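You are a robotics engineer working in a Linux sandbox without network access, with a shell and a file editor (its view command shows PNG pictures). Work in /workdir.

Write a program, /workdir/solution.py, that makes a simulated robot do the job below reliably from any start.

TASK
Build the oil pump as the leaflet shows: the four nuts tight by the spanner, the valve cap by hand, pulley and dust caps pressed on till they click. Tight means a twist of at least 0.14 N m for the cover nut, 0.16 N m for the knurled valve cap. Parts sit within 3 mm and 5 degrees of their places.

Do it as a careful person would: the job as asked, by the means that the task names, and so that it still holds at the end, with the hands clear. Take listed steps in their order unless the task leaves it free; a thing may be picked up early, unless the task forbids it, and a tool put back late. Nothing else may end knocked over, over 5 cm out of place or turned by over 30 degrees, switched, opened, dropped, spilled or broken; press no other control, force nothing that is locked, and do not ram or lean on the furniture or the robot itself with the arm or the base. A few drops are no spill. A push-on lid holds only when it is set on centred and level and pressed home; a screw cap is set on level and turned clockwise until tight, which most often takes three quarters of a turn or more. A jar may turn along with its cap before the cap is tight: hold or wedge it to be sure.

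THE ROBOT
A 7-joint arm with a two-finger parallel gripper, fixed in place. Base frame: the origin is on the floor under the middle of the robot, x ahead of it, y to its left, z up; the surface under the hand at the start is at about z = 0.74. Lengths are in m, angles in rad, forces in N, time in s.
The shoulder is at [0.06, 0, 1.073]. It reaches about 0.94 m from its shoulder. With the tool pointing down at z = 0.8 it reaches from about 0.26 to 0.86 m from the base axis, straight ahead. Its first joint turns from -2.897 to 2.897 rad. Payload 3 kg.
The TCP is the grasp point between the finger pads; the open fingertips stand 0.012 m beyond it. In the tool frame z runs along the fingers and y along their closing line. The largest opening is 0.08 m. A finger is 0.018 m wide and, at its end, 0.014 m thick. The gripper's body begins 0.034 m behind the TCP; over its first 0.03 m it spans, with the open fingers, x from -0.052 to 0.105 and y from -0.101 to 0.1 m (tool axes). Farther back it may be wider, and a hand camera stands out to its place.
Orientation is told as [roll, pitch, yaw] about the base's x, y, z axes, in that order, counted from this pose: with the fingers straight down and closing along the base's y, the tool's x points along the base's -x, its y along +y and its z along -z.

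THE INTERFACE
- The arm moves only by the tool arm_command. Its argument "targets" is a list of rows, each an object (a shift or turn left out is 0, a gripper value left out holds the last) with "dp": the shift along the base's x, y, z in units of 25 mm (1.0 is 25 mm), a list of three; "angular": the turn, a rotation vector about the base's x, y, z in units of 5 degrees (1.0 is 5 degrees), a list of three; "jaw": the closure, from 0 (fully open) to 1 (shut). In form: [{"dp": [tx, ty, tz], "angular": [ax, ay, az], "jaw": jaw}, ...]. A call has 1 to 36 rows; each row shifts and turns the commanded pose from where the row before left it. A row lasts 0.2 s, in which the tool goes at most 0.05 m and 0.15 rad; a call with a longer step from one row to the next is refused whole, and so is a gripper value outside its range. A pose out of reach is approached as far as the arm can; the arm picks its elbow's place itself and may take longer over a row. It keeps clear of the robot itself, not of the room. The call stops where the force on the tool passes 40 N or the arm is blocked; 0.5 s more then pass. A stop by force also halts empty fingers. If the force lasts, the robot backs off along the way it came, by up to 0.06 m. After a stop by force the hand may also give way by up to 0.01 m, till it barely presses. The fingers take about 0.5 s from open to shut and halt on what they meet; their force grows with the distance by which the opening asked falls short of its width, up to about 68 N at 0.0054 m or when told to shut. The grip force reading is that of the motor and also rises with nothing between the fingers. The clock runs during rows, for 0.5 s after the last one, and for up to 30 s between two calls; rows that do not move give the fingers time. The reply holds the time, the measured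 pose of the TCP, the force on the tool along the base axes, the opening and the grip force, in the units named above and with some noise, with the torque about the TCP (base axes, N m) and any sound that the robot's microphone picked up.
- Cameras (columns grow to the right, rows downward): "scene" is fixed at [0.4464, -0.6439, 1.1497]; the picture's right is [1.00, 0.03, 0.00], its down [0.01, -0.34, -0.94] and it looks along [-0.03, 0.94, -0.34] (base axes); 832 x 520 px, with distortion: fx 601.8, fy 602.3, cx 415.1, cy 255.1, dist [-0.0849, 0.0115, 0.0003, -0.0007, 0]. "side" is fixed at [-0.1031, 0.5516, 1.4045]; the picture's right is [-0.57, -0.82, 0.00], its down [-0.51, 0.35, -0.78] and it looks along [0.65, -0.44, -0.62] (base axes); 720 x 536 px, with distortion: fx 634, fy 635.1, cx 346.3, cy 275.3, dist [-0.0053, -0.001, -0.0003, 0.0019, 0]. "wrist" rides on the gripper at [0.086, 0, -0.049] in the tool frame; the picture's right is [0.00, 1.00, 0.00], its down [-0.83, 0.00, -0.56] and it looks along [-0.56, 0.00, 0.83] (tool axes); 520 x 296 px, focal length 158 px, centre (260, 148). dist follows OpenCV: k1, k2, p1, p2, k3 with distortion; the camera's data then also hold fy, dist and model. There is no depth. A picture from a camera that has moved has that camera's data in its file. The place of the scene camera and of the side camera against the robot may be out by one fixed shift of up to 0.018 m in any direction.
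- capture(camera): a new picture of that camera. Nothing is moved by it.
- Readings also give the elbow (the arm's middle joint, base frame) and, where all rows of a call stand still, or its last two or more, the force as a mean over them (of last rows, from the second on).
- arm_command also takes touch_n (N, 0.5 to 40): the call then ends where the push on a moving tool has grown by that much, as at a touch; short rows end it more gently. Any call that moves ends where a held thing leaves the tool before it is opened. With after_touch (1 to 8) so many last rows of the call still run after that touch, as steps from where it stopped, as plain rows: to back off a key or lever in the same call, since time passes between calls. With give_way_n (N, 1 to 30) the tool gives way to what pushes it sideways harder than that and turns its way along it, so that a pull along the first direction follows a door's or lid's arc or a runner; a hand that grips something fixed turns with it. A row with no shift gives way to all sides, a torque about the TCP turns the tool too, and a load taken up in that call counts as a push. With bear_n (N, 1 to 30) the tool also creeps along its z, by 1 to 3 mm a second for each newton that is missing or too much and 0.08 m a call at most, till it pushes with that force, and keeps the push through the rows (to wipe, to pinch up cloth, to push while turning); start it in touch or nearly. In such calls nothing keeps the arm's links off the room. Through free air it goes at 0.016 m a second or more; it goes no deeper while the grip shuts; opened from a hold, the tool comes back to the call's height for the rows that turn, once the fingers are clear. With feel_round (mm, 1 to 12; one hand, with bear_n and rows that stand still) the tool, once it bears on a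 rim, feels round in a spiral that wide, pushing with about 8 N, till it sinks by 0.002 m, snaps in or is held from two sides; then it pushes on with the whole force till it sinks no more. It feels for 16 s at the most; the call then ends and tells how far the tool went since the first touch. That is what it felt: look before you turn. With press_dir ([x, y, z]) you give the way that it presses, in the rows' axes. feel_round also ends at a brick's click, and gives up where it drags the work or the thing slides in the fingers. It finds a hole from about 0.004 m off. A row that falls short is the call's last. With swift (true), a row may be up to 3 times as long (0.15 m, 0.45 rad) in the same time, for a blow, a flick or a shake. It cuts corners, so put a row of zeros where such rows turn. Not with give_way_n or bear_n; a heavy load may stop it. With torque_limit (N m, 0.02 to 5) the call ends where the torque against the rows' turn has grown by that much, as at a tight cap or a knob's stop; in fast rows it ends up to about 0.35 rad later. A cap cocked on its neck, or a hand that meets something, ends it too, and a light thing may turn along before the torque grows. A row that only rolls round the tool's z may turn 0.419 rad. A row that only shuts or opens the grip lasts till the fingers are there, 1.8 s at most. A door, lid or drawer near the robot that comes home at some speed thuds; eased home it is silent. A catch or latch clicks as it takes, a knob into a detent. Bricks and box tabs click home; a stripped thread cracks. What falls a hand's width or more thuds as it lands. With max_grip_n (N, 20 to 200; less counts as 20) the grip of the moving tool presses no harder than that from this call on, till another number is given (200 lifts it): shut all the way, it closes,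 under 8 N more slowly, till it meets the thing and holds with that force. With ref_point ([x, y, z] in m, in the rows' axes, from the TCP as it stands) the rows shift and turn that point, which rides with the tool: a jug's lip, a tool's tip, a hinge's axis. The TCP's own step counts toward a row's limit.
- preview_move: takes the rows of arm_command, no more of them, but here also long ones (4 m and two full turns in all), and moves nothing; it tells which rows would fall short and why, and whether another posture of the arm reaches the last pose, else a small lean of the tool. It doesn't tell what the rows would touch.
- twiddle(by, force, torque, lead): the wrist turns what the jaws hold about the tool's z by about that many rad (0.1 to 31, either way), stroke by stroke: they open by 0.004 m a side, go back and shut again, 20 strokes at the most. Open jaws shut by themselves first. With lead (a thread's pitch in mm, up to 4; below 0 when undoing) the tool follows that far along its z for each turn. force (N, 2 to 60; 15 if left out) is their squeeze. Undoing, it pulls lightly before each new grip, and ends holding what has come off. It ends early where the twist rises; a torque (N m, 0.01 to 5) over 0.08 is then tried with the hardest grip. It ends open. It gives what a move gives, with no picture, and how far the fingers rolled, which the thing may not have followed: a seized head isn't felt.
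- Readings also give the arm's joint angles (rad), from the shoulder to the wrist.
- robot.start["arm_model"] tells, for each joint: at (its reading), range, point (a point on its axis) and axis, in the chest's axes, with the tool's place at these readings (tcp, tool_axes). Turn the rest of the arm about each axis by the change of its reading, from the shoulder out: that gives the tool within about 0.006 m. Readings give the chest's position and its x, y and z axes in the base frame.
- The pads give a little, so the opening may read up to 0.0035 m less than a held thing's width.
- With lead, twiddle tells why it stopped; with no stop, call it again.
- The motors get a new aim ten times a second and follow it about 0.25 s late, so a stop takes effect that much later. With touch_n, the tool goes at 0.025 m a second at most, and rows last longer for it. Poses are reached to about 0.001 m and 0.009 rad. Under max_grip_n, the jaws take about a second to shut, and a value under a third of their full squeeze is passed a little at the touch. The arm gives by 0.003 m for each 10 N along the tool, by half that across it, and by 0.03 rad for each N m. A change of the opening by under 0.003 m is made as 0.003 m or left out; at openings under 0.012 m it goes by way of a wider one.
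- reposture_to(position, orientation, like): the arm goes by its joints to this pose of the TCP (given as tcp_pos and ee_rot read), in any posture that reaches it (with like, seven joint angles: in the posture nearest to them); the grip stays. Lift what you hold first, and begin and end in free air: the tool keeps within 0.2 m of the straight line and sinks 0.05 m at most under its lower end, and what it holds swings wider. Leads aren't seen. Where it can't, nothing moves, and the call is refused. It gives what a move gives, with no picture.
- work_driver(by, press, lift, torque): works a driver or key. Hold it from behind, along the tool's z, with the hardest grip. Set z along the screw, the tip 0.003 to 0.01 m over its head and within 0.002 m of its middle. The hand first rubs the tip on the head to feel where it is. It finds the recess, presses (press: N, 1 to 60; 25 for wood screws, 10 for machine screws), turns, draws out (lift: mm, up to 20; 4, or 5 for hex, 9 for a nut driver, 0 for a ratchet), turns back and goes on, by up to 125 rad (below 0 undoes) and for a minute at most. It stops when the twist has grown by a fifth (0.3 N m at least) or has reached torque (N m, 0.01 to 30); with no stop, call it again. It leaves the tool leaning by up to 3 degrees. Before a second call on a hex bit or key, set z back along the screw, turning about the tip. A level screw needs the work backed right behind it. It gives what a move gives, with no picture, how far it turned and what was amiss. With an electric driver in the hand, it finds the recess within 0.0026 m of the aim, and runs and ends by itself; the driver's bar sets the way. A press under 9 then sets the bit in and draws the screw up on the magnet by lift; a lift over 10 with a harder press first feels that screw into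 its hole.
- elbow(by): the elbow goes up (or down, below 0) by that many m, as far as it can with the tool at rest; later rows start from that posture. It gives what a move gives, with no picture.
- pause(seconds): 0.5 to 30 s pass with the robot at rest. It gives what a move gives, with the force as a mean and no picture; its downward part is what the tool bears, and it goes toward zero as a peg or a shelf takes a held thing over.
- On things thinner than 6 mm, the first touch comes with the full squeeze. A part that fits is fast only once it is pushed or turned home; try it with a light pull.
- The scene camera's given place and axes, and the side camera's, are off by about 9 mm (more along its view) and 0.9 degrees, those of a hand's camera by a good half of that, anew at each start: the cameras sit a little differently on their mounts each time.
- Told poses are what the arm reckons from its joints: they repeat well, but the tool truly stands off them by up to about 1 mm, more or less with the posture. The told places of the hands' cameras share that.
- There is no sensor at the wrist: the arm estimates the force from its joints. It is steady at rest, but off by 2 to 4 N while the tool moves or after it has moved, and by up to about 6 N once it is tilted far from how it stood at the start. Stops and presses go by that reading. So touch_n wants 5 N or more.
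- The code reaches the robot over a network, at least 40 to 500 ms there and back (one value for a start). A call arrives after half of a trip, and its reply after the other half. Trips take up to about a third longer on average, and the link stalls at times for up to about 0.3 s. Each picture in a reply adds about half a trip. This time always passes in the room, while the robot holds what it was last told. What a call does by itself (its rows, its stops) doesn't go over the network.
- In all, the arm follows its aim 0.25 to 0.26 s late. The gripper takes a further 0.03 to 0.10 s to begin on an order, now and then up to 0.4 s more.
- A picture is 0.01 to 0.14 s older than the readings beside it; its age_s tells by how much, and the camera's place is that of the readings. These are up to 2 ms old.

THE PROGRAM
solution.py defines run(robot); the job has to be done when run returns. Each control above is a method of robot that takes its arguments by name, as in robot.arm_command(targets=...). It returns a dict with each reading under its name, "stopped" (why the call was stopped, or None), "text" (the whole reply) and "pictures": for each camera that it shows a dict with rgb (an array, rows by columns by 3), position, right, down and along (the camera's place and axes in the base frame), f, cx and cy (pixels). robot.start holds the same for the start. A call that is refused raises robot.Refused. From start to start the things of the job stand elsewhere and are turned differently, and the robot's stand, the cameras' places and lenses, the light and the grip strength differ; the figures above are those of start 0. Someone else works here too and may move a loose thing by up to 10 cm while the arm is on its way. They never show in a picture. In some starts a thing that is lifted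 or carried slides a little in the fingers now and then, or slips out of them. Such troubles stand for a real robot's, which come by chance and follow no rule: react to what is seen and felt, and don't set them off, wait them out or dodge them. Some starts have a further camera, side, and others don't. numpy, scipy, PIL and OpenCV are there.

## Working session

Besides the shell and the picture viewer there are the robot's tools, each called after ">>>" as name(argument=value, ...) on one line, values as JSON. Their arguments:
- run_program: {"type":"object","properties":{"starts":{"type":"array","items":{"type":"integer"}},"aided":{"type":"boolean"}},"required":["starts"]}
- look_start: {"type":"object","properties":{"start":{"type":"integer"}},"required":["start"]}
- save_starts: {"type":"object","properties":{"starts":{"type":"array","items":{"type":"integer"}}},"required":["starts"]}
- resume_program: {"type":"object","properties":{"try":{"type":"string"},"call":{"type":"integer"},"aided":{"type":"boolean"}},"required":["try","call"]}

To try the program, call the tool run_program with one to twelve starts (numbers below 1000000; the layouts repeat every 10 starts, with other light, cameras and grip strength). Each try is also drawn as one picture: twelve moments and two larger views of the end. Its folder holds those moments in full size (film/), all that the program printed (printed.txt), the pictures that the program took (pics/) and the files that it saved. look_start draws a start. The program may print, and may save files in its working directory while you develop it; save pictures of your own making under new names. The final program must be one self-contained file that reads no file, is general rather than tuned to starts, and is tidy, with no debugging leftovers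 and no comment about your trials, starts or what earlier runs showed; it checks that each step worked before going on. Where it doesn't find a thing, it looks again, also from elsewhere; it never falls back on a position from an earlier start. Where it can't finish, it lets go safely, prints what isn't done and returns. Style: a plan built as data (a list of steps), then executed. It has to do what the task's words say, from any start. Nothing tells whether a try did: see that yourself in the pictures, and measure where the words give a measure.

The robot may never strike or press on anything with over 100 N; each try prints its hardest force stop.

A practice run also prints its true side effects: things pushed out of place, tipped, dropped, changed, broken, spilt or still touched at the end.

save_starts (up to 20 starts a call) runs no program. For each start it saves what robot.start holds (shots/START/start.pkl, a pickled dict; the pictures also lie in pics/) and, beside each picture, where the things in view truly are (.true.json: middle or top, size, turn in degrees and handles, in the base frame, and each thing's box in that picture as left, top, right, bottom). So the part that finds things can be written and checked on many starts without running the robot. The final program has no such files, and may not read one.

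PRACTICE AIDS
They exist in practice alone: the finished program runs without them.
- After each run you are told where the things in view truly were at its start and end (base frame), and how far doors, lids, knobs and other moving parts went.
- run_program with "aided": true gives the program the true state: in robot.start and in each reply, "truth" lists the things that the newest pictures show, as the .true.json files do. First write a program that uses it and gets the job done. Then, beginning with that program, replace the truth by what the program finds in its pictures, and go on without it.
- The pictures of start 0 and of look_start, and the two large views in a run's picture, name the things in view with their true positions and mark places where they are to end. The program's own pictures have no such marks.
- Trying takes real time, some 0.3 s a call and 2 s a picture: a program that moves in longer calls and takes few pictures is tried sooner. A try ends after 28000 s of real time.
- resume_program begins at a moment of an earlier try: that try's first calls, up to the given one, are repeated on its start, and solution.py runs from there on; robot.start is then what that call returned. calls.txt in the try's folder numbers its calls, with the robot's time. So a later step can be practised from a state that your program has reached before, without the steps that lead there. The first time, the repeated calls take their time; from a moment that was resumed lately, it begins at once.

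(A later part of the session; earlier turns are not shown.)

```bash
cd /workdir && cat src/e_bench.py src/f_grips.py
```

```text
# ---------------------------------------------------------------- what is where

SURE, LIKELY = 0.55, 0.3        # how well a thing has to match: at once, or when nothing matches better
HAND_BODY = np.vstack([
    grid(span(-18, 18, 6), span(-101, 101, 6), [34]),
    *[rectangle(np.interp(z, (34, 55, 90), (18, 24, 31)), 101, 0, z, spacing=9)[:, :3] for z in span(44, 100, 11.2)],
    grid(span(26, 52, 7), span(-30, 30, 7), [46]), grid(span(-107, -64, 7), span(-24, 24, 7), [36, 70]),
    *[rectangle(13, 30, 0, z, 39, spacing=9)[:, :3] for z in span(57, 100, 11)],
    *[ring(np.interp(z, (130, 250), (50, 60)), z)[:, :3] for z in span(112, 260, 15)]])
UNDER_WRIST = np.vstack([ring(r, z)[::2, :3] for r, z in ((15, -105), (35, -98), (55, -80))])


def hand_points(width):
    """Points on the outside of the hand, with the fingers that far apart."""
    levels = [(-12, 0, 14.5), (-6, 0, 14.5), (0, 0, 14.5), (5.5, 0, 15.5), (11, 10, 19.5), (16, 13, 23), (21, 11, 26),
              (28, 11, 26)]
    return np.vstack([HAND_BODY] + [grid(span(-9, 9, 4.5), side * (width / 2 + span(inner, outer, 5)), [z])
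                                    for z, inner, outer in levels for side in (-1, 1)])


def nearest_views(views, thing, count, others=()):
    seeing = [view for view in sorted(views, key=lambda view: apart(view.camera, thing.pose))[:3 * count]
              if view.sees(thing.middle[None], others)[0]]
    return seeing[:count] or views[:1]


def leeway(thing, up=0.0):
    """How far a thing may have shifted and turned on what it rests on."""
    return (2, 2, 2, 0.15, 0.15, 0.15) if thing.askew else (2, 2, up, 0, 0, 0.1 if thing.shape.period else 0)


def refit(views, thing, others, up=0.0, spins=1):
    """Fits a thing anew, also as turned by parts of a tooth or corner, and sets it upright if it barely leans."""
    guesses = [replace(thing, pose=thing.pose @ frame(yaw=k * thing.shape.period / spins), face=face)
               for k in range(spins if 0 < thing.shape.period < 2 else 1) for face in thing.shape.faces]
    thing.match(best_fit(views, guesses, leeway(thing, up), others))
    if tilt_of(thing.pose) * max(thing.shape.radius, thing.shape.height / 2) < 1.2:
        thing.pose = frame(*thing.middle - [0, 0, thing.shape.height / 2], yaw_of(thing.pose))
    return thing


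class Bench:
    """The pump, the furniture round it, the parts that lie about and the parts that are built in."""

    def __init__(self, pump):
        self.pump = pump
        self.fixed, self.loose, self.built = [pump], [], []
        self.shunned = []           # poses of the hand that have just led to trouble

    def besides(self, *things):
        return [other for other in self.fixed + self.loose + self.built if other not in things]

    def snapshot(self):
        return [Thing(thing.shape, thing.pose.copy()) for thing in self.loose + self.built]

    def on_pump(self, x=0.0, y=0.0, z=0.0, degrees=0.0):
        return self.pump.pose @ frame(x, y, z, rad(degrees))

    def room(self, poses, points, *ignored):
        """For each pose of the hand, the least gap from the points that it carries, and from the wrist, to the things."""
        carried = np.array([np.vstack([carry(pose, points), wrist_place(pose) + UNDER_WRIST]) for pose in poses], np.float32)
        return gaps(carried, self.besides(*ignored)).min(1)

    def floor(self, pose):
        """The height of whatever fixed or built-in thing is under a place."""
        heights = BENCH + np.arange(0.5, 110)
        things = [thing for thing in self.fixed + self.built if thing.shape is not LEAFLET]
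        solid = gaps(np.c_[np.tile(pose[:2, 3], (len(heights), 1)), heights], things) < 0
        return np.ceil(heights[solid].max()) if solid.any() else BENCH

    def effort(self, poses, points, *ignored):
        """For each pose of the hand, how tight and awkward it is."""
        effort = np.array([strain(pose) for pose in poses])
        for failed in self.shunned:
            effort += 5 * (np.abs((np.array(poses) - failed)[:, :3] * [70, 70, 70, 1]).max((1, 2)) < 25)
        possible = np.flatnonzero(effort < np.inf)
        for first in range(0, len(possible), 200):
            part = possible[first:first + 200]
            room = self.room([poses[k] for k in part], points, *ignored)
            effort[part] += np.where(room > 0.3, 6 / np.maximum(room, 0.3), np.inf)
        return effort

    def easiest(self, poses, tolls, points, *ignored):
        """The least sum of effort and toll among the poses, and the number of that pose."""
        bounds = np.array([strain(pose) for pose in poses]) + tolls
        order, totals = np.argsort(bounds), np.full(len(poses), np.inf)
        for first in range(0, len(poses), 100):
            part = order[first:first + 100]
            if bounds[part[0]] < totals.min():
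                totals[part] = self.effort([poses[k] for k in part], points, *ignored) + np.take(tolls, part)
        return totals.min(), totals.argmin()

    def free_spots(self, thing):
        """Places on the bare bench with room all round, each with a toll for being tight, far or no change."""
        spots = carry(self.pump.pose, grid(span(-150, 210, 24), span(-175, 160, 24), [0]))
        gap = np.min([other.gap(spots + [0, 0, max(other.pose[2, 3] - BENCH, 0) + 1]) for other in self.besides(thing)], 0)
        gap -= min(thing.shape.radius, 30)
        way = np.linalg.norm(spots[:, :2] - thing.middle[:2], axis=1)
        tolls = np.maximum(38 - gap, 0) / 5 + way / 100 + (way < 20)
        return [(toll, frame(*spot)) for toll, spot in zip(tolls[gap > 12], spots[gap > 12])]

    def find_furniture(self, views):
        chart = Map(views, self.on_pump(15), 410, 260, 3.0, margin=220)
        poses = [frame(z=BENCH, yaw=rad(degrees)) for degrees in range(-25, 26)]
        for shape in (WIDE_BOARD, NARROW_BOARD, LEAFLET):
            thing = fit(views, chart.search(shape, poses, 1)[0], (5, 5, 0, 0, 0, 0.05))
            if thing.score < 0.4:
                raise Trouble(f'the {shape.name} is not to be seen')
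            if shape is LEAFLET:
                thing.pose = thing.pose @ turned(x=-LEAFLET_LEAN)
            self.fixed.append(thing)

    def stand(self, thing):
        """Sets an upright thing at the height of what is under it, if it is near that height."""
        floor = self.floor(thing.pose)
        heights = [floor, floor + thing.shape.perch] if floor == BENCH + BOARD_TOP else [floor]
        height = min(heights, key=lambda z: abs(z - thing.pose[2, 3]))
        thing.askew = tilt_of(thing.pose) > 0.001 or abs(height - thing.pose[2, 3]) > 4.5
        if not thing.askew:
            thing.pose = at_height(thing.pose, height)

    def doubtful(self, views, things):
        """Those of the things that the views ought to show in their places, but do not."""
        found = []
        for thing in things:
            others = self.besides(thing)
            showing = [view for view in views if view.shows(thing, others)]
            if showing and judge(showing, thing, others) < 0.4:
                found.append(thing)
        return found

    def overlaps(self, thing, *ignored):
        core = (carry(thing.pose, thing.shape.rims) * 2 + thing.middle) / 3
        others = [other for other in [self.pump] + self.loose + self.built if other not in ignored]
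        return gaps(np.vstack([core, thing.middle]), others).min() < -0.5

    def guesses(self, views, shapes, askew):
        """Likely poses of the shapes within sight of the views, best first: upright, or else lying anyhow."""
        x, y, half_x, half_y = AREA
        patches = [(self.on_pump(x + a * half_x / 4, y + b * half_y / 2), half_x / 4, half_y / 2, (0, PLATE_TOP, BOARD_TOP))
                   for a in (-3, -1, 1, 3) for b in (-1, 1)] + [(self.on_pump(15, -10), 100, 70, PUMP_LEVELS)] * askew
        found = []
        for *patch, heights in patches:
            if min(apart(view.camera, patch[0]) for view in views) > 200:
                continue
            charts = {step: Map(views, *patch, step, 55 * step) for step in (1, 2, 3)}
            for shape in shapes:
                tilts = (0, 10, 22, 36, 52) if shape.flat else (0, 25, 50, 70, 90, 110)[:6 - shape.even]
                for tilt in tilts if askew else [0]:
                    chart = charts[1 + shape.flat + (tilt > 0 and (shape.flat or shape.height > 45))]
                    for height in {*heights, BOARD_TOP + shape.perch}:
                        found += chart.search(shape, stances(shape, BENCH + height, chart.step, rad(tilt)), 6)
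        return sorted((thing for thing in found if thing.score > 0.02), key=lambda thing: -thing.score)

    def take_stock(self, views, wanted):
        """Adds those of the wanted parts that plainly stand upright."""
        wanted, found = list(wanted), []
        for thing in self.guesses(views, dict.fromkeys(wanted), False):
            if thing.score > 0.1 and sum(other.shape is thing.shape for other in found) < 3 * wanted.count(thing.shape) + 5:
                self.stand(thing)
                if not thing.askew and not self.overlaps(thing):
                    found.append(refit(nearest_views(views, thing, 5, [self.pump]), thing, self.besides()))
        for thing in sorted(found, key=lambda thing: -thing.score - 0.1 * np.log(thing.shape.radius)):
            if thing.shape in wanted and thing.score > 0.75 and not self.overlaps(thing):
                wanted.remove(thing.shape)
                self.stand(thing)
                self.loose.append(thing)

    def candidates(self, views, shape):
        """The places where the views have changed and show something like a missing part, best first."""
        ranks, others = {}, self.besides()
        for thing in self.guesses(views, [shape], True):
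            self.stand(thing)
            if len(ranks) < 40 and not self.overlaps(thing):
                near = nearest_views(views, thing, 5, [self.pump])
                new = novelty(near, refit(near, thing, others), others)
                ranks[thing] = evidence(near, thing, others) * new ** 2 * (new > 0.4 and not self.overlaps(thing))
        found = []
        for thing in sorted(ranks, key=ranks.get, reverse=True):
            if ranks[thing] and thing.score > 0.15 and all(apart(thing.pose, other.pose) > shape.radius for other in found):
                thing.askew = True
                found.append(thing)
        return found[:3]

    def follow(self, views, thing):
        """Fits an upright thing that may have been nudged."""
        chart = Map(views, thing.pose, 25, 25, 1.0, margin=110)
        near = chart.search(thing.shape, stances(thing.shape, thing.pose[2, 3], chart.step), 1)[0]
        if refit(views, near, self.besides(thing)).score > SURE + 0.1 and not self.overlaps(near, thing):
            thing.match(near)

    def reorient(self, views, thing):
        """Fits a thing that may lie any way up."""
        others, ranks = self.besides(thing), {}
        guesses = flat_guesses(thing) if thing.shape.flat else self.small_guesses(thing)
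        for (pose, spread, favour), face in product(guesses, thing.shape.faces):
            guess = fit(views, replace(thing, pose=pose, face=face), spread, others, (5, 4, 3, 2, 1.5))
            ranks[guess] = favour * evidence(views, guess, others)
        thing.match(max(ranks, key=ranks.get))

    def small_guesses(self, thing):
        """Poses about a small thing's middle, each with its leeway and its favour; resting level is favoured."""
        shape, middle = thing.shape, frame(*thing.middle)
        floor = self.floor(middle)
        for tilt in range(0, 91 if shape.even else 181, 30):
            ways = 1 + round(12 * np.sin(rad(tilt)) * max(1, shape.height / 30))
            for way, spin in product(np.arange(ways) * 2 * np.pi / ways, {0, shape.period / 2}):
                turn = frame(yaw=way) @ turned(y=rad(shape.prone if tilt == 90 else tilt)) @ frame(yaw=spin)
                free = middle @ turn @ frame(z=-shape.height / 2)
                level = frame(*middle[:2, 3], floor) @ shape.resting(turn)
                yield free, (2, 2, 2, 0.2, 0.2, 0.2), 1.0
                if tilt % 90 == 0 and abs(level[2, 3] - free[2, 3]) < 7:
                    yield level, (2, 2, 0, 0, 0, 0.2), 1.35
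                elif tilt % 90 == 0:
                    yield free, (2, 2, 2, 0, 0, 0.2), 1.15


def flat_guesses(thing):
    """A flat thing's pose, also end for end, slid along and rolled, each with its leeway and its favour."""
    middle = frame(z=thing.shape.height / 2)
    for yaw, slide, roll in product((0, np.pi), np.linspace(-0.24, 0.24, 7) * thing.shape.radius, (0, -0.35, 0.35)):
        yield thing.pose @ middle @ frame(slide, yaw=yaw) @ turned(x=roll) @ inverse(middle), (3, 3, 3, 0.15, 0.15, 0.15), 1.0
# ---------------------------------------------------------------- how things are held

ANY_TURN, ACROSS = range(0, 360, 15), range(0, 360, 180)


@dataclass(frozen=True)
class Grip:
    lows: tuple                 # how far over the thing's foot the fingertips may end
    top: float                  # where its sides end
    width: float
    force: float = 60.0
    turns: range = ANY_TURN     # the turns of the hand against the thing that give a sound hold, in degrees
    spare: float = 6.0          # how much wider the fingers open
    shifts: tuple = (0,)        # how far from its middle it may be held

    @property
    def opening(self):
        return self.width + self.spare

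    def sound(self):
        """Grasps fit for building, each with a toll. A grasp is the hand's pose in the thing's frame."""
        return [(1.25 * k + abs(shift) / 12, frame(shift, 0, low + 12 * np.cos(tilt) + 9 * abs(np.sin(tilt))) @ turned(y=tilt))
                for tilt in rad([0, 12, -12, 22, -22, 30, -30]) for k, low in enumerate(self.lows) for shift in self.shifts]

    def rough(self):
        """Grasps that will do for a short way: near the top, slanted, with the pads' edges."""
        return [((x / 4.5) ** 2 + max(self.top / 2, 6) / depth + abs(shift) / 12,
                 frame(shift, 0, max(self.top - depth / 2, min(depth, self.top) / 2 + 0.6)) @ turned(y=tilt)
                 @ frame(x, 0, 12 - min(depth, self.top) / 2))
                for tilt in rad(np.arange(-80, 81, 10)) for depth in (5, 8, 14) for x in (0, -3.5, 3.5, -6.5, 6.5)
                for shift in self.shifts]


PLATE = dict(turns=ACROSS, spare=10, shifts=(0, -15, 15))
GRIPS = {
    BUSH: Grip((10, 12.5), 18, 18), DOWEL: Grip((27, 29.5), 42, 8),
    LONG_GEAR: Grip((60, 62.5), 78, 12, 200), SHORT_GEAR: Grip((35, 37.5), 46, 12, 200),
    CHAMBER: Grip((4, 6.5), 20, 58, 200, **PLATE), GASKET: Grip((-1, 0.6), 2, 58, 20, **PLATE),
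    COVER: Grip((2, 4.5), 12, 58, 200, **PLATE), NUT: Grip((2.4, 4.9), 11, 13, 40, range(30, 390, 60), 7),
    PISTON: Grip((9,), 16, 12, 40), SPRING: Grip((15, 17.5), 23, 12, 20), VALVE_CAP: Grip((3, 5.5), 17, 26.8, 200),
    SEAL: Grip((4,), 10, 22, 30), PULLEY: Grip((2.5, 5), 16, 44, 200, spare=8), DUST_CAP: Grip((2.5, 5), 14.5, 18, 30),
    SPANNER: Grip((-2, 0.6), 6, 13.6, 200, range(1), 10)}


def stance(shape, grasp):
    """How a thing so held can be stood on a level top: upright, or leaning too little to fall over."""
    points, axis = hand_points(GRIPS[shape].opening), np.cross(grasp[:3, 2], [0, 0, 1]) / np.sin(tilt_of(grasp) + 1e-9)
    for lean in [0] if shape.flat else span(0, 0.6 * np.arctan(2 * shape.solids[0][4] / shape.height), 0.07):
        pose = shape.resting(turned(*lean * axis))
        lack = max(0.35 - carry(pose @ grasp, points)[:, 2].min(), 0)
        if tilt_of(pose @ grasp) < rad(65) and lack <= 5 * shape.flat:
            return frame(z=lack) @ pose
    return None


def next_holds(shape, pose):
    """Poses of the hand that have to be open to it if a thing left so is to be taken again."""
    if tilt_of(pose) > 1:
        end = frame(*carry(pose, [0, 0, shape.height])[:2], BENCH + 9, np.arctan2(*pose[1::-1, 2]) + np.pi)
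        return [end @ turned(y=rad(-25)) @ frame(9, 0, 10)]
    return [pose @ frame(z=GRIPS[shape].lows[-1] + 13, yaw=rad(a)) for a in GRIPS[shape].turns if shape.flat]


def rough_grasp(bench, thing):
    """The best grasp by which a thing in a corner or on its side can be stood up, which may swap its ends."""
    shape, grip, options = thing.shape, GRIPS[thing.shape], []
    points, ends = hand_points(grip.opening), [thing.pose]
    if shape.even and tilt_of(thing.pose) > 0.9:
        ends.append(thing.pose @ frame(z=shape.height) @ turned(y=np.pi))
    for toll, grasp in grip.rough():
        stood = stance(shape, grasp)
        if stood is None or shape.gap(carry(grasp, points)).min() < 1:
            continue
        toll += 8 * tilt_of(stood) + max(tilt_of(stood @ grasp) - rad(50), 0) / rad(4)
        for pose in ends:
            turns = ACROSS if shape.flat else np.arange(0, 360, 7.5)
            if tilt_of(pose) > 0.5 and not shape.flat:
                turns = np.degrees(np.arctan2(pose[2, 1], pose[2, 0])) + np.array([0, 180, 15, -15, 165, 195])
            options += [(toll + min(abs(wrap(a - np.array(grip.turns), 360)).min() / 20, 2) ** 2,
                         pose, frame(yaw=rad(a)) @ grasp) for a in turns]
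    total, best = bench.easiest([pose @ grasp for _, pose, grasp in options], [toll for toll, _, _ in options], points, thing)
    if total > 24:
        return None
    _, thing.pose, grasp = options[best]
    return grasp


def any_grasp(bench, thing, topple):
    """The best grasp, with its opening, that just gets hold of a thing and lets the hand pitch on by an angle."""
    shape, options, skin = thing.shape, {}, carry(thing.pose, thing.shape.skin)
    spots = [(0, 0, z) for z in {2.5, shape.height - 2.5, min(shape.height / 2, 23)}]
    turns = [frame(yaw=yaw) for yaw in rad(np.arange(0, 360, 10))]
    if shape.flat:
        spots = [(k * shape.radius, 0, shape.height / 2 + z) for k in (0, -0.3, 0.3, -0.6, 0.6) for z in (0, 4, -4)]
        x, y, z = thing.pose[:3, 1]
        turns = [frame(yaw=np.arctan2(-x, y)) @ turned(x=k * np.arcsin(z)) @ frame(yaw=yaw)
                 for k in (0, 0.25, 0.5, 0.75, 1) for yaw in (0, np.pi)]
    pads = [(x, depth) for x in (0, -3.5, 3.5, -6.5, 6.5) for depth in (2.5, 5)]
    for spot, turn, tilt, (x, depth) in product(carry(thing.pose, spots), turns, span(rad(-55), rad(55) - topple, rad(10)), pads):
        hand = frame(*spot) @ turn @ turned(y=tilt) @ frame(x, 0, 12 - depth)
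        points = carry(inverse(hand), skin)
        _, across, heights = points[(abs(points[:, 0]) < 10) & (points[:, 2] > (-40 if shape.flat else -13))].T
        pinched = across[(heights > -10.5) & (heights < 6)]
        if len(pinched) and np.ptp(across) < min(np.ptp(pinched) + 6, 1.25 * np.ptp(pinched), 72):
            slant = np.arcsin(min(abs(hand[:3, 1] @ thing.pose[:3, 2]), 1))
            toll = ((x / 4.5) ** 2 + 3 / depth + 4 * np.sin(2 * slant) ** 2 + np.ptp(across) / 20
                    + np.linalg.norm(spot - thing.middle) / max(shape.radius / 3, 5))
            hand = hand @ frame(0, (across.min() + across.max()) / 2)
            options.setdefault(2 * np.ceil(np.ptp(across) / 2) + (8 if shape.flat else 4), []).append((hand, toll))
    choices = [(*bench.easiest(*zip(*group), hand_points(opening), thing), opening) for opening, group in options.items()]
    total, best, opening = min(choices, default=(np.inf, 0, 0))
    return (inverse(thing.pose) @ options[opening][best][0], opening) if total < 22 else None


def drag_way(bench, thing):
    """An opening, a pose that puts a fingertip on top of a thing, and a level shift that draws it toward the open."""
    others, skin = bench.besides(thing), carry(thing.pose, thing.shape.skin) + [0, 0, 1]
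    spots = thinned(thing.paint()[0][1], 4) if thing.shape.flat else [np.r_[thing.middle[:2], thing.top - 1]]
    tips = [(frame(*spot, yaw) @ turned(y=tilt) @ frame(np.sign(tilt) * (x - 9), 0, 12), x / 2)
            for spot, yaw, tilt, x in product(spots, rad(ANY_TURN), rad(np.arange(-50, 51, 10)), (0, 4))]
    shifts, touching = [30 * frame(yaw=yaw)[:3, 0] for yaw in rad(ANY_TURN)], min(gaps(skin, others).min(), 0) - 1
    ranks = [5 * min(gaps(skin + span(0, 1, 0.1)[:, None, None] * shift, others).min() - touching, 0)
             + gaps(thing.middle + shift + [[0, 0, 12]], others, 60)[0] for shift in shifts]
    for shift in np.take(shifts, np.argsort(ranks)[::-1], 0):
        for opening, sides in ((2, (0, -11, 11)), (80, (-43, 43, -51, 51))):
            hands, tolls = zip(*[(tip @ frame(0, side), toll) for tip, toll in tips for side in sides])
            points = hand_points(opening)
            effort = bench.effort(hands, points, thing) + tolls
            for k in np.argsort(effort)[:min(np.isfinite(effort).sum(), 60)]:
                if bench.effort([frame(*part * shift) @ hands[k] for part in span(0, 1, 0.2)], points, thing).max() < np.inf:
                    return opening, hands[k], shift
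    raise Trouble(f'there is no room to take the {thing.shape.name}')


def sound_grasp(bench, thing, step, goal):
    """The grasp that suits both ends of a step best and the thing's pose at the far end, or None."""
    grip, least, best = GRIPS[thing.shape], 14.0, None
    points = hand_points(grip.opening)
    for toll, grasp in grip.sound() if tilt_of(thing.pose) < 0.1 else ():
        if toll + 2 * (tilt_of(grasp) / rad(24)) ** 2 + 1.2 > least:
            continue
        picks = bench.effort([thing.pose @ frame(yaw=rad(a)) @ grasp for a in grip.turns], points, thing)
        places = bench.effort([goal @ frame(yaw=rad(b)) @ grasp for b in ANY_TURN], points, thing)
        places = np.max([np.roll(places, k) for k in range(step.twist // 15 + 1)], axis=0)
        for a, pick in zip(grip.turns, picks):
            for b, place in zip(ANY_TURN, places):
                if (b - a) % step.period == 0 and pick < 6.5 and toll + pick + place < least:
                    least, best = toll + pick + place, (frame(yaw=rad(a)) @ grasp, goal @ frame(yaw=rad(b - a)))
    return best


@dataclass(frozen=True)
class Step:
    name: str
    action: callable
    shape: Shape = None
    place: tuple = (0, 0)
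    seat: float = 0.0           # the height of the part's foot when it is home,
    entry: float = 0.0          # where it first meets the pump,
    release: float = 0.0        # and where the fingers let it go
    period: int = 15            # the turn in degrees after which it fits again
    twist: int = 0              # how far it is turned before the fingers first open
```

```bash
cd /workdir && cat src/g_hand.py
```

```text
# ---------------------------------------------------------------- looking, taking and letting go


class Worker:
    """Finds things and handles them."""

    def __init__(self, robot, plan):
        self.robot, self.arm, self.eye = robot, Arm(robot), Eye()
        self.plan = plan
        self.bench = None
        self.held, self.hold = None, None   # the thing in the hand and its pose in the hand's frame
        self.opening = 0.0                  # how wide the fingers were before they took it
        self.bench_views, self.pump_views = [], []      # kept to see later what has changed

    def look(self):
        picture = self.robot.capture(camera='wrist')['pictures']['wrist']
        return View(self.eye, picture, self.arm.pose, self.arm.width, self.bench.snapshot() if self.bench else [])

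    def outline(self, width):
        """Points on the hand and on what it holds."""
        load = [carry(self.hold, self.held.shape.rims * [1, self.held.face, 1])] if self.held else []
        return np.vstack([hand_points(width)] + load)

    def free_heights(self, poses, width):
        """For each pose, the least height from its own up at which the hand and its load are well clear."""
        heights, points = np.array([pose[2, 3] for pose in poses]), self.outline(width)
        tight = np.arange(len(poses) if self.bench else 0)
        while len(tight) and heights[tight].max() < BENCH + 350:
            tight = tight[self.bench.room([at_height(poses[k], heights[k] - 10) for k in tight], points) < 8]
            heights[tight] += 6
        return heights

    def clear_of_things(self, pose):
        return at_height(pose, self.free_heights([pose], self.arm.width)[0])

    def move(self, goal, width=None):
        """Goes to a pose over whatever is in the way; a load is carried gently, and no higher than it has to be."""
        arm = self.arm
        if width is not None:
            arm.go(self.clear_of_things(arm.aim))
        ends = [arm.aim[2, 3], goal[2, 3]]
        path = [arm.aim, *[within_reach(pose, 270, 705) for pose in between(arm.aim, goal, 22, 0.13)[:-1]], goal]
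        heights = self.free_heights([at_height(pose, min(ends)) for pose in path], width or arm.width)
        if not self.held:
            heights[:] = max(heights.max(), min(max(ends), BENCH + (150 if self.bench else 400)))
            path, heights = path[:-1:2] + [goal], np.r_[heights[:-1:2], heights[-1]]
        heights[[0, -1]] = np.maximum(heights[[0, -1]], ends)
        heights = maximum_filter1d(heights, 3)
        heights = np.minimum(np.maximum.accumulate(heights), np.maximum.accumulate(heights[::-1])[::-1])
        path = [at_height(pose, height) for pose, height in zip(path, heights)]
        up, down = int(heights[0] > ends[0] + 1), int(heights[-1] > ends[1] + 1)
        arm.travel(*path[:1] * 2 * up, *path[1:-1], *path[-1:] * 2 * down, goal, width=width, step=25 if self.held else 45)

    def look_from(self, pose):
        self.move(self.clear_of_things(within_reach(pose)))
        return self.look()

    def look_at(self, place, height, back, aside=0.0):
        """A view of a place from a height over the bench, with the camera on the robot's side."""
        return self.look_from(frame(*place[:2, 3], height, bearing(place)) @ frame(back, aside))

    @staticmethod
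    def spot_pump(view, centre, half, step):
        """The pump as it seems to stand in a view; the camera may be well off its told place."""
        chart = Map([view], centre, half, half, step)
        guesses = [chart.search(PUMP, stances(PUMP, BENCH + z, step), 1)[0] for z in span(-20, 20, 4 * step)]
        return best_fit([view], guesses, (10, 10, 10, 0.015, 0.015, 0.1))

    def find_pump(self):
        """Looks round from high up till the pump shows, then from close by to be sure."""
        for radius, degrees in product((390, 520), (20, 55, -15, 90, -50, -85)):
            view = self.look_from(frame(*SHOULDER[:2], BENCH + 320, rad(degrees)) @ frame(radius))
            seen = self.spot_pump(view, view.hand @ frame(70), 300, 3.0)
            if seen.score > 0.3:
                view = self.look_from(frame(*seen.pose[:2, 3], BENCH + 135, yaw_of(seen.pose)) @ frame(0, 20, 0, np.pi / 2))
                seen = self.spot_pump(view, seen.pose, 50, 1.5)
                if seen.score > 0.47:
                    pump = Thing(PUMP, frame(*seen.pose[:2, 3], BENCH, yaw_of(seen.pose)))
                    self.eye.mount = inverse(view.hand) @ pump.pose @ inverse(seen.pose) @ view.camera
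                    return pump, view
        raise Trouble('the pump is not to be seen')

    def calibrate(self, pump, view):
        """Finds where the camera sits on the hand, by looking at the pump from several more sides."""
        views = [view]
        for degrees in (75, 55, 20, 120, 170, 220, 265):
            pose = pump.pose @ frame(0, 0, 125, rad(degrees)) @ frame(25)
            if abs(wrist(pose)) < rad(160):
                views.append(self.look_from(pose))
                fit(views, pump, (5, 5, 0, 0, 0, 0.05), reaches=(6, 4, 3, 2), mount_leeway=(6, 6, 6, 0.01, 0.01, 0.01))
        balance(views, pump)
        return views

    def survey(self, pump):
        """Views that cover the bench."""
        x, y, half_x, half_y = AREA
        columns = span(70 - half_x, half_x - 70, 140)
        return [self.look_from(pump.pose @ frame(x + a, y + b, 130, np.pi / 2))
                for k, b in enumerate(span(half_y - 40, 100 - half_y, 100)) for a in columns[::(-1) ** k]]

    def watch_pump(self):
        """Renews the views of the pump, as long as no part is astray."""
        if not self.missing():
            self.pump_views = [self.look_from(self.bench.on_pump(x, y + 86, 137, 90))
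                               for x, y in ((-60, 45), (70, 45), (70, -60), (-60, -60))]

    def look_round(self, step):
        """Finds the pump, the furniture and the parts."""
        self.bench, self.eye = None, Eye()
        pump, view = self.find_pump()
        close = self.calibrate(pump, view)
        views = self.survey(pump)
        fit(close + nearest_views(views, pump, 4), pump, (5, 5, 0, 0, 0, 0.05), reaches=(4, 3, 2, 1.5, 1.5),
            mount_leeway=(6, 6, 6, 0.02, 0.02, 0.02))
        if pump.score < 0.6:
            raise Trouble('the camera could not be set on the pump')
        bench = Bench(pump)
        bench.find_furniture(views)
        self.bench = bench
        self.take_stock(views, close)

    def take_stock(self, views, more=()):
        """Finds the missing parts in a survey by their looks alone, and keeps its views."""
        self.bench.take_stock([*views, *more], self.missing())
        self.seek([*views, *more], LIKELY)
        self.bench_views = views
        for view in views:
            view.things = self.bench.snapshot()

    def missing(self):
        """The parts whose places are not known."""
        parts = [step.shape for step in self.plan if step.shape]
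        for thing in self.bench.loose + self.bench.built + [self.held] * bool(self.held):
            parts.remove(thing.shape)
        return parts

    def seek(self, views, least):
        """Takes a close look wherever the views may show a missing part, and accepts the best match if it will do."""
        for shape in self.missing():
            seen = []
            for thing in self.bench.candidates(views, shape):
                self.inspect(thing)
                if thing.score > least:
                    seen.append(thing)
                if thing.score > SURE:
                    break
            self.bench.loose += sorted(seen, key=lambda thing: thing.score)[-1:]

    def search(self, place=None):
        """Looks for what has changed round a place, or all over the bench; tells whether every part is found."""
        earlier = self.pump_views + self.bench_views
        if place is not None:
            nearest = sorted(earlier, key=lambda view: apart(view.hand @ frame(-50), place))[:9]
            earlier = [view for view in earlier if view in nearest]
        views = [self.look_from(view.hand).compare(view) for view in earlier]
        for thing in self.bench.doubtful(views, self.bench.loose):
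            self.confirm(thing)
        self.seek(views, LIKELY if place is None else SURE)
        return not self.missing()

    def inspect(self, thing):
        """Fits a thing to fresh close views and returns them."""
        height, place = thing.top + max(45, 2 * thing.shape.radius - 50), frame(*thing.middle)
        spots = [(50, 45), (50, -45), (70, 0)] if thing.askew else [(70, 0)]
        views = [self.look_at(place, height, back - 1.5 * max(thing.shape.radius - 60, 0), aside) for back, aside in spots]
        if thing.askew:
            self.bench.reorient(views, thing)
        if thing.shape.flat or not thing.askew:
            refit(views, thing, self.bench.besides(thing), spins=4)
        if thing.score < SURE:
            (self.bench.reorient if thing.askew else self.bench.follow)(views, thing)
        self.bench.stand(thing)
        return views

    def confirm(self, thing):
        """Fresh views of a loose thing; none if it has left its place, and then it counts as missing."""
        least = np.clip(0.7 * thing.score, LIKELY, SURE - 0.1 * thing.askew)
        views = self.inspect(thing)
        if thing.score > least:
            return views
        self.bench.loose.remove(thing)
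        return []

    def visit(self, thing):
        """Fresh views of a loose thing; none, after a search for it, if it has left its place."""
        views = self.confirm(thing)
        if not views:
            print(f'the {thing.shape.name} has left its place')
            self.search(thing.pose) or self.search()
        return views

    def unchanged(self, view, *ignored):
        """Whether the loose things in a view are still in their places; any doubt is looked into."""
        things = [thing for thing in self.bench.loose if thing not in ignored]
        return all(self.visit(thing) for thing in self.bench.doubtful([view], things))

    def find(self, shape):
        """A loose thing of that kind and fresh views of it."""
        for _ in range(4):
            if not any(thing.shape is shape for thing in self.bench.loose):
                self.take_stock(self.survey(self.bench.pump))
            things = [thing for thing in self.bench.loose if thing.shape is shape]
            if not things:
                break
            thing = min(things, key=lambda thing: apart(thing.pose, self.bench.pump.pose))
            self.arm.straighten()
            views = self.visit(thing)
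            if views and self.unchanged(views[-1], thing):
                return thing, views
        raise Trouble(f'no {shape.name} is to be seen')

    def last_look(self, thing, views, hover):
        """Brings the open hand just over a thing and makes sure of its place and of what is round it."""
        self.move(hover, self.opening)
        last, others, before = self.look(), self.bench.besides(thing), replace(thing)
        if not self.unchanged(last, thing):
            self.bench.shunned.clear()
            raise Trouble('things have been moved')
        if self.arm.pose is not last.hand:
            self.move(hover)
        refit(views + [last], thing, others)
        if last.shows(thing, others) and judge([last], thing, others) < 0.35 * min(before.score, 0.8):
            raise Trouble(f'the {thing.shape.name} is not where it was')
        if thing.askew and not thing.shape.flat:
            thing.pose = frame(*thing.middle - before.middle) @ before.pose

    def take(self, thing, views, grasp, opening=None):
        """Takes a thing up. With an opening given, any hold will do."""
        arm, grip = self.arm, GRIPS[thing.shape]
        self.opening = opening or grip.opening
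        least, most = (5, opening) if opening else (grip.width - 3.2, grip.width + 2.2)
        over = frame(z=self.depth(thing, thing.pose @ grasp) + 4)
        self.bench.shunned.append(thing.pose @ grasp)
        self.last_look(thing, views, frame(z=14) @ over @ thing.pose @ grasp)
        goal = thing.pose @ grasp
        if self.bench.room([goal], hand_points(self.opening), thing)[0] < -1:
            raise Trouble(f'the fingers have no room at the {thing.shape.name}')
        arm.settle(over @ goal, 0.5)
        arm.go(frame(z=-2 * (thing.shape is GASKET)) @ goal, step=4, touch_n=7, rest=1)
        if arm.height > goal[2, 3] + 1.5:
            raise Trouble(f'the fingers met something on their way to the {thing.shape.name}')
        hold = inverse(grasp)
        hold[[0, 2], 3] = (inverse(arm.pose) @ thing.pose)[[0, 2], 3]
        arm.go(width=0, max_grip_n=grip.force, rest=1, loaded=True)
        if not least < arm.width < most:
            arm.go(width=self.opening)
            raise Trouble(f'the fingers did not close well on the {thing.shape.name}')
        self.bench.shunned.clear()
        self.bench.loose.remove(thing)
        self.held, self.hold, arm.least_width = thing, hold, least - 0.3
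        arm.rise(16, loaded=True)

    @staticmethod
    def depth(thing, hand):
        """How far the fingertips reach down past the thing's top."""
        return max(thing.top - carry(hand, [(-9, 0, -12), (9, 0, -12)])[:, 2].min(), 0)

    def set_down(self, goal):
        """Leaves the held thing at a pose."""
        self.bench.shunned.append(goal @ inverse(self.hold))
        self.move(frame(z=12) @ goal @ inverse(self.hold))
        self.check_hold()
        self.arm.go(frame(z=0.3) @ goal @ inverse(self.hold), step=2, touch_n=6, rest=1)
        self.bench.shunned.clear()
        thing = self.let_go()
        self.bench.loose.append(thing)
        return thing

    def put_down(self, stood=None):
        """Leaves the held thing on a free spot of the bench: upright, or as given but turned to be taken again."""
        thing, grasp = self.held, inverse(self.hold)
        thing.pose = self.arm.pose @ self.hold
        stood = stance(thing.shape, grasp) if stood is None else stood
        stood = thing.shape.resting(self.hold) if stood is None else stood
        lying = tilt_of(stood) > 1
        tolls, goals = zip(*[(toll, spot @ frame(yaw=rad(a)) @ stood) for toll, spot in self.bench.free_spots(thing) for a in ANY_TURN])
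        tolls = np.add(tolls, [abs(wrist(goal @ grasp) - wrist(self.arm.pose)) / 4 for goal in goals])
        for hands in zip(*[next_holds(thing.shape, goal) for goal in goals]):
            tolls += np.minimum(self.bench.effort(hands, hand_points(self.opening)), 20)
        total, best = self.bench.easiest([frame(z=2) @ goal @ grasp for goal in goals], tolls, self.outline(self.opening))
        if total == np.inf:
            raise Trouble(f'there is no room to put the {thing.shape.name} down')
        self.set_down(goals[best])
        thing.askew = lying or not (thing.shape.even or thing.shape.flat)
        thing.pose = goals[best] if lying else frame(*thing.pose[:2, 3], BENCH, yaw_of(thing.pose))

    def set_free(self, thing, views):
        """Moves a thing that is hemmed in or lies askew to where it can be taken properly. One on its head is laid down."""
        topple = rad(75) * (tilt_of(thing.pose) > rad(125))
        grasp = None if topple else rough_grasp(self.bench, thing)
        if grasp is not None:
            self.take(thing, views, grasp)
            return self.put_down()
        choice = any_grasp(self.bench, thing, topple) or topple and any_grasp(self.bench, thing, topple := 0)
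        if not choice:
            return self.drag(thing)
        self.take(thing, views, *choice)
        hand = frame(*-self.arm.pose[:3, 3]) @ self.arm.pose @ turned(y=topple)
        lies = thing.shape.resting(hand @ frame(*-self.hold[:3, 3]) @ self.hold)
        lack = 0.35 - carry(lies @ inverse(self.hold), hand_points(self.opening))[:, 2].min()
        return self.put_down(frame(z=max(lack, 0.7)) @ lies)

    def drag(self, thing):
        """Draws a thing that cannot be grasped out of its corner, with a fingertip pressed lightly on its top."""
        arm, (opening, hand, shift) = self.arm, drag_way(self.bench, thing)
        self.move(frame(z=12) @ hand, opening)
        arm.settle(frame(z=5) @ hand, 0.5)
        arm.go(frame(z=-4) @ hand, step=1.5, touch_n=6)
        arm.go(frame(*shift) @ arm.aim, step=2, bear_n=6, press_dir=[0, 0, -1])
        arm.rise(20)
        self.bench.shunned.append(hand)
        thing.pose, thing.askew = frame(*shift) @ thing.pose, True

    def check_hold(self):
        """Looks at how a plate or the spanner sits in the fingers, and takes note if it has slid."""
        view, shape = self.look(), self.held.shape
        guesses = [replace(self.held, pose=view.hand @ frame(x, 0, z) @ turned(y=pitch) @ self.hold)
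                   for x in range(-8, 9, 2) for z in (0, -3) for pitch in rad(np.arange(-10, 11, 2))]
        seen = best_fit([view], guesses, (2, 0.3, 2, 0.01, 0.05, 0.01), axes=view.hand)
        slide = np.linalg.norm(seen.middle - Thing(shape, view.hand @ self.hold).middle)
        if seen.score > 0.6 and (shape is SPANNER or shape.flat and slide > 1.8):
            self.hold = inverse(view.hand) @ seen.pose
        return seen

    def release(self):
        """Notes that the hand no longer holds its thing, and where that was."""
        thing, self.held, self.arm.least_width = self.held, None, -np.inf
        thing.pose = self.arm.pose @ self.hold
        return thing

    def let_go(self):
        """Opens the fingers where they are and lifts them clear."""
        thing = self.release()
        self.arm.go(width=self.opening, rest=1)
        self.arm.rise(self.depth(thing, self.arm.pose) + 8)
        return thing
```

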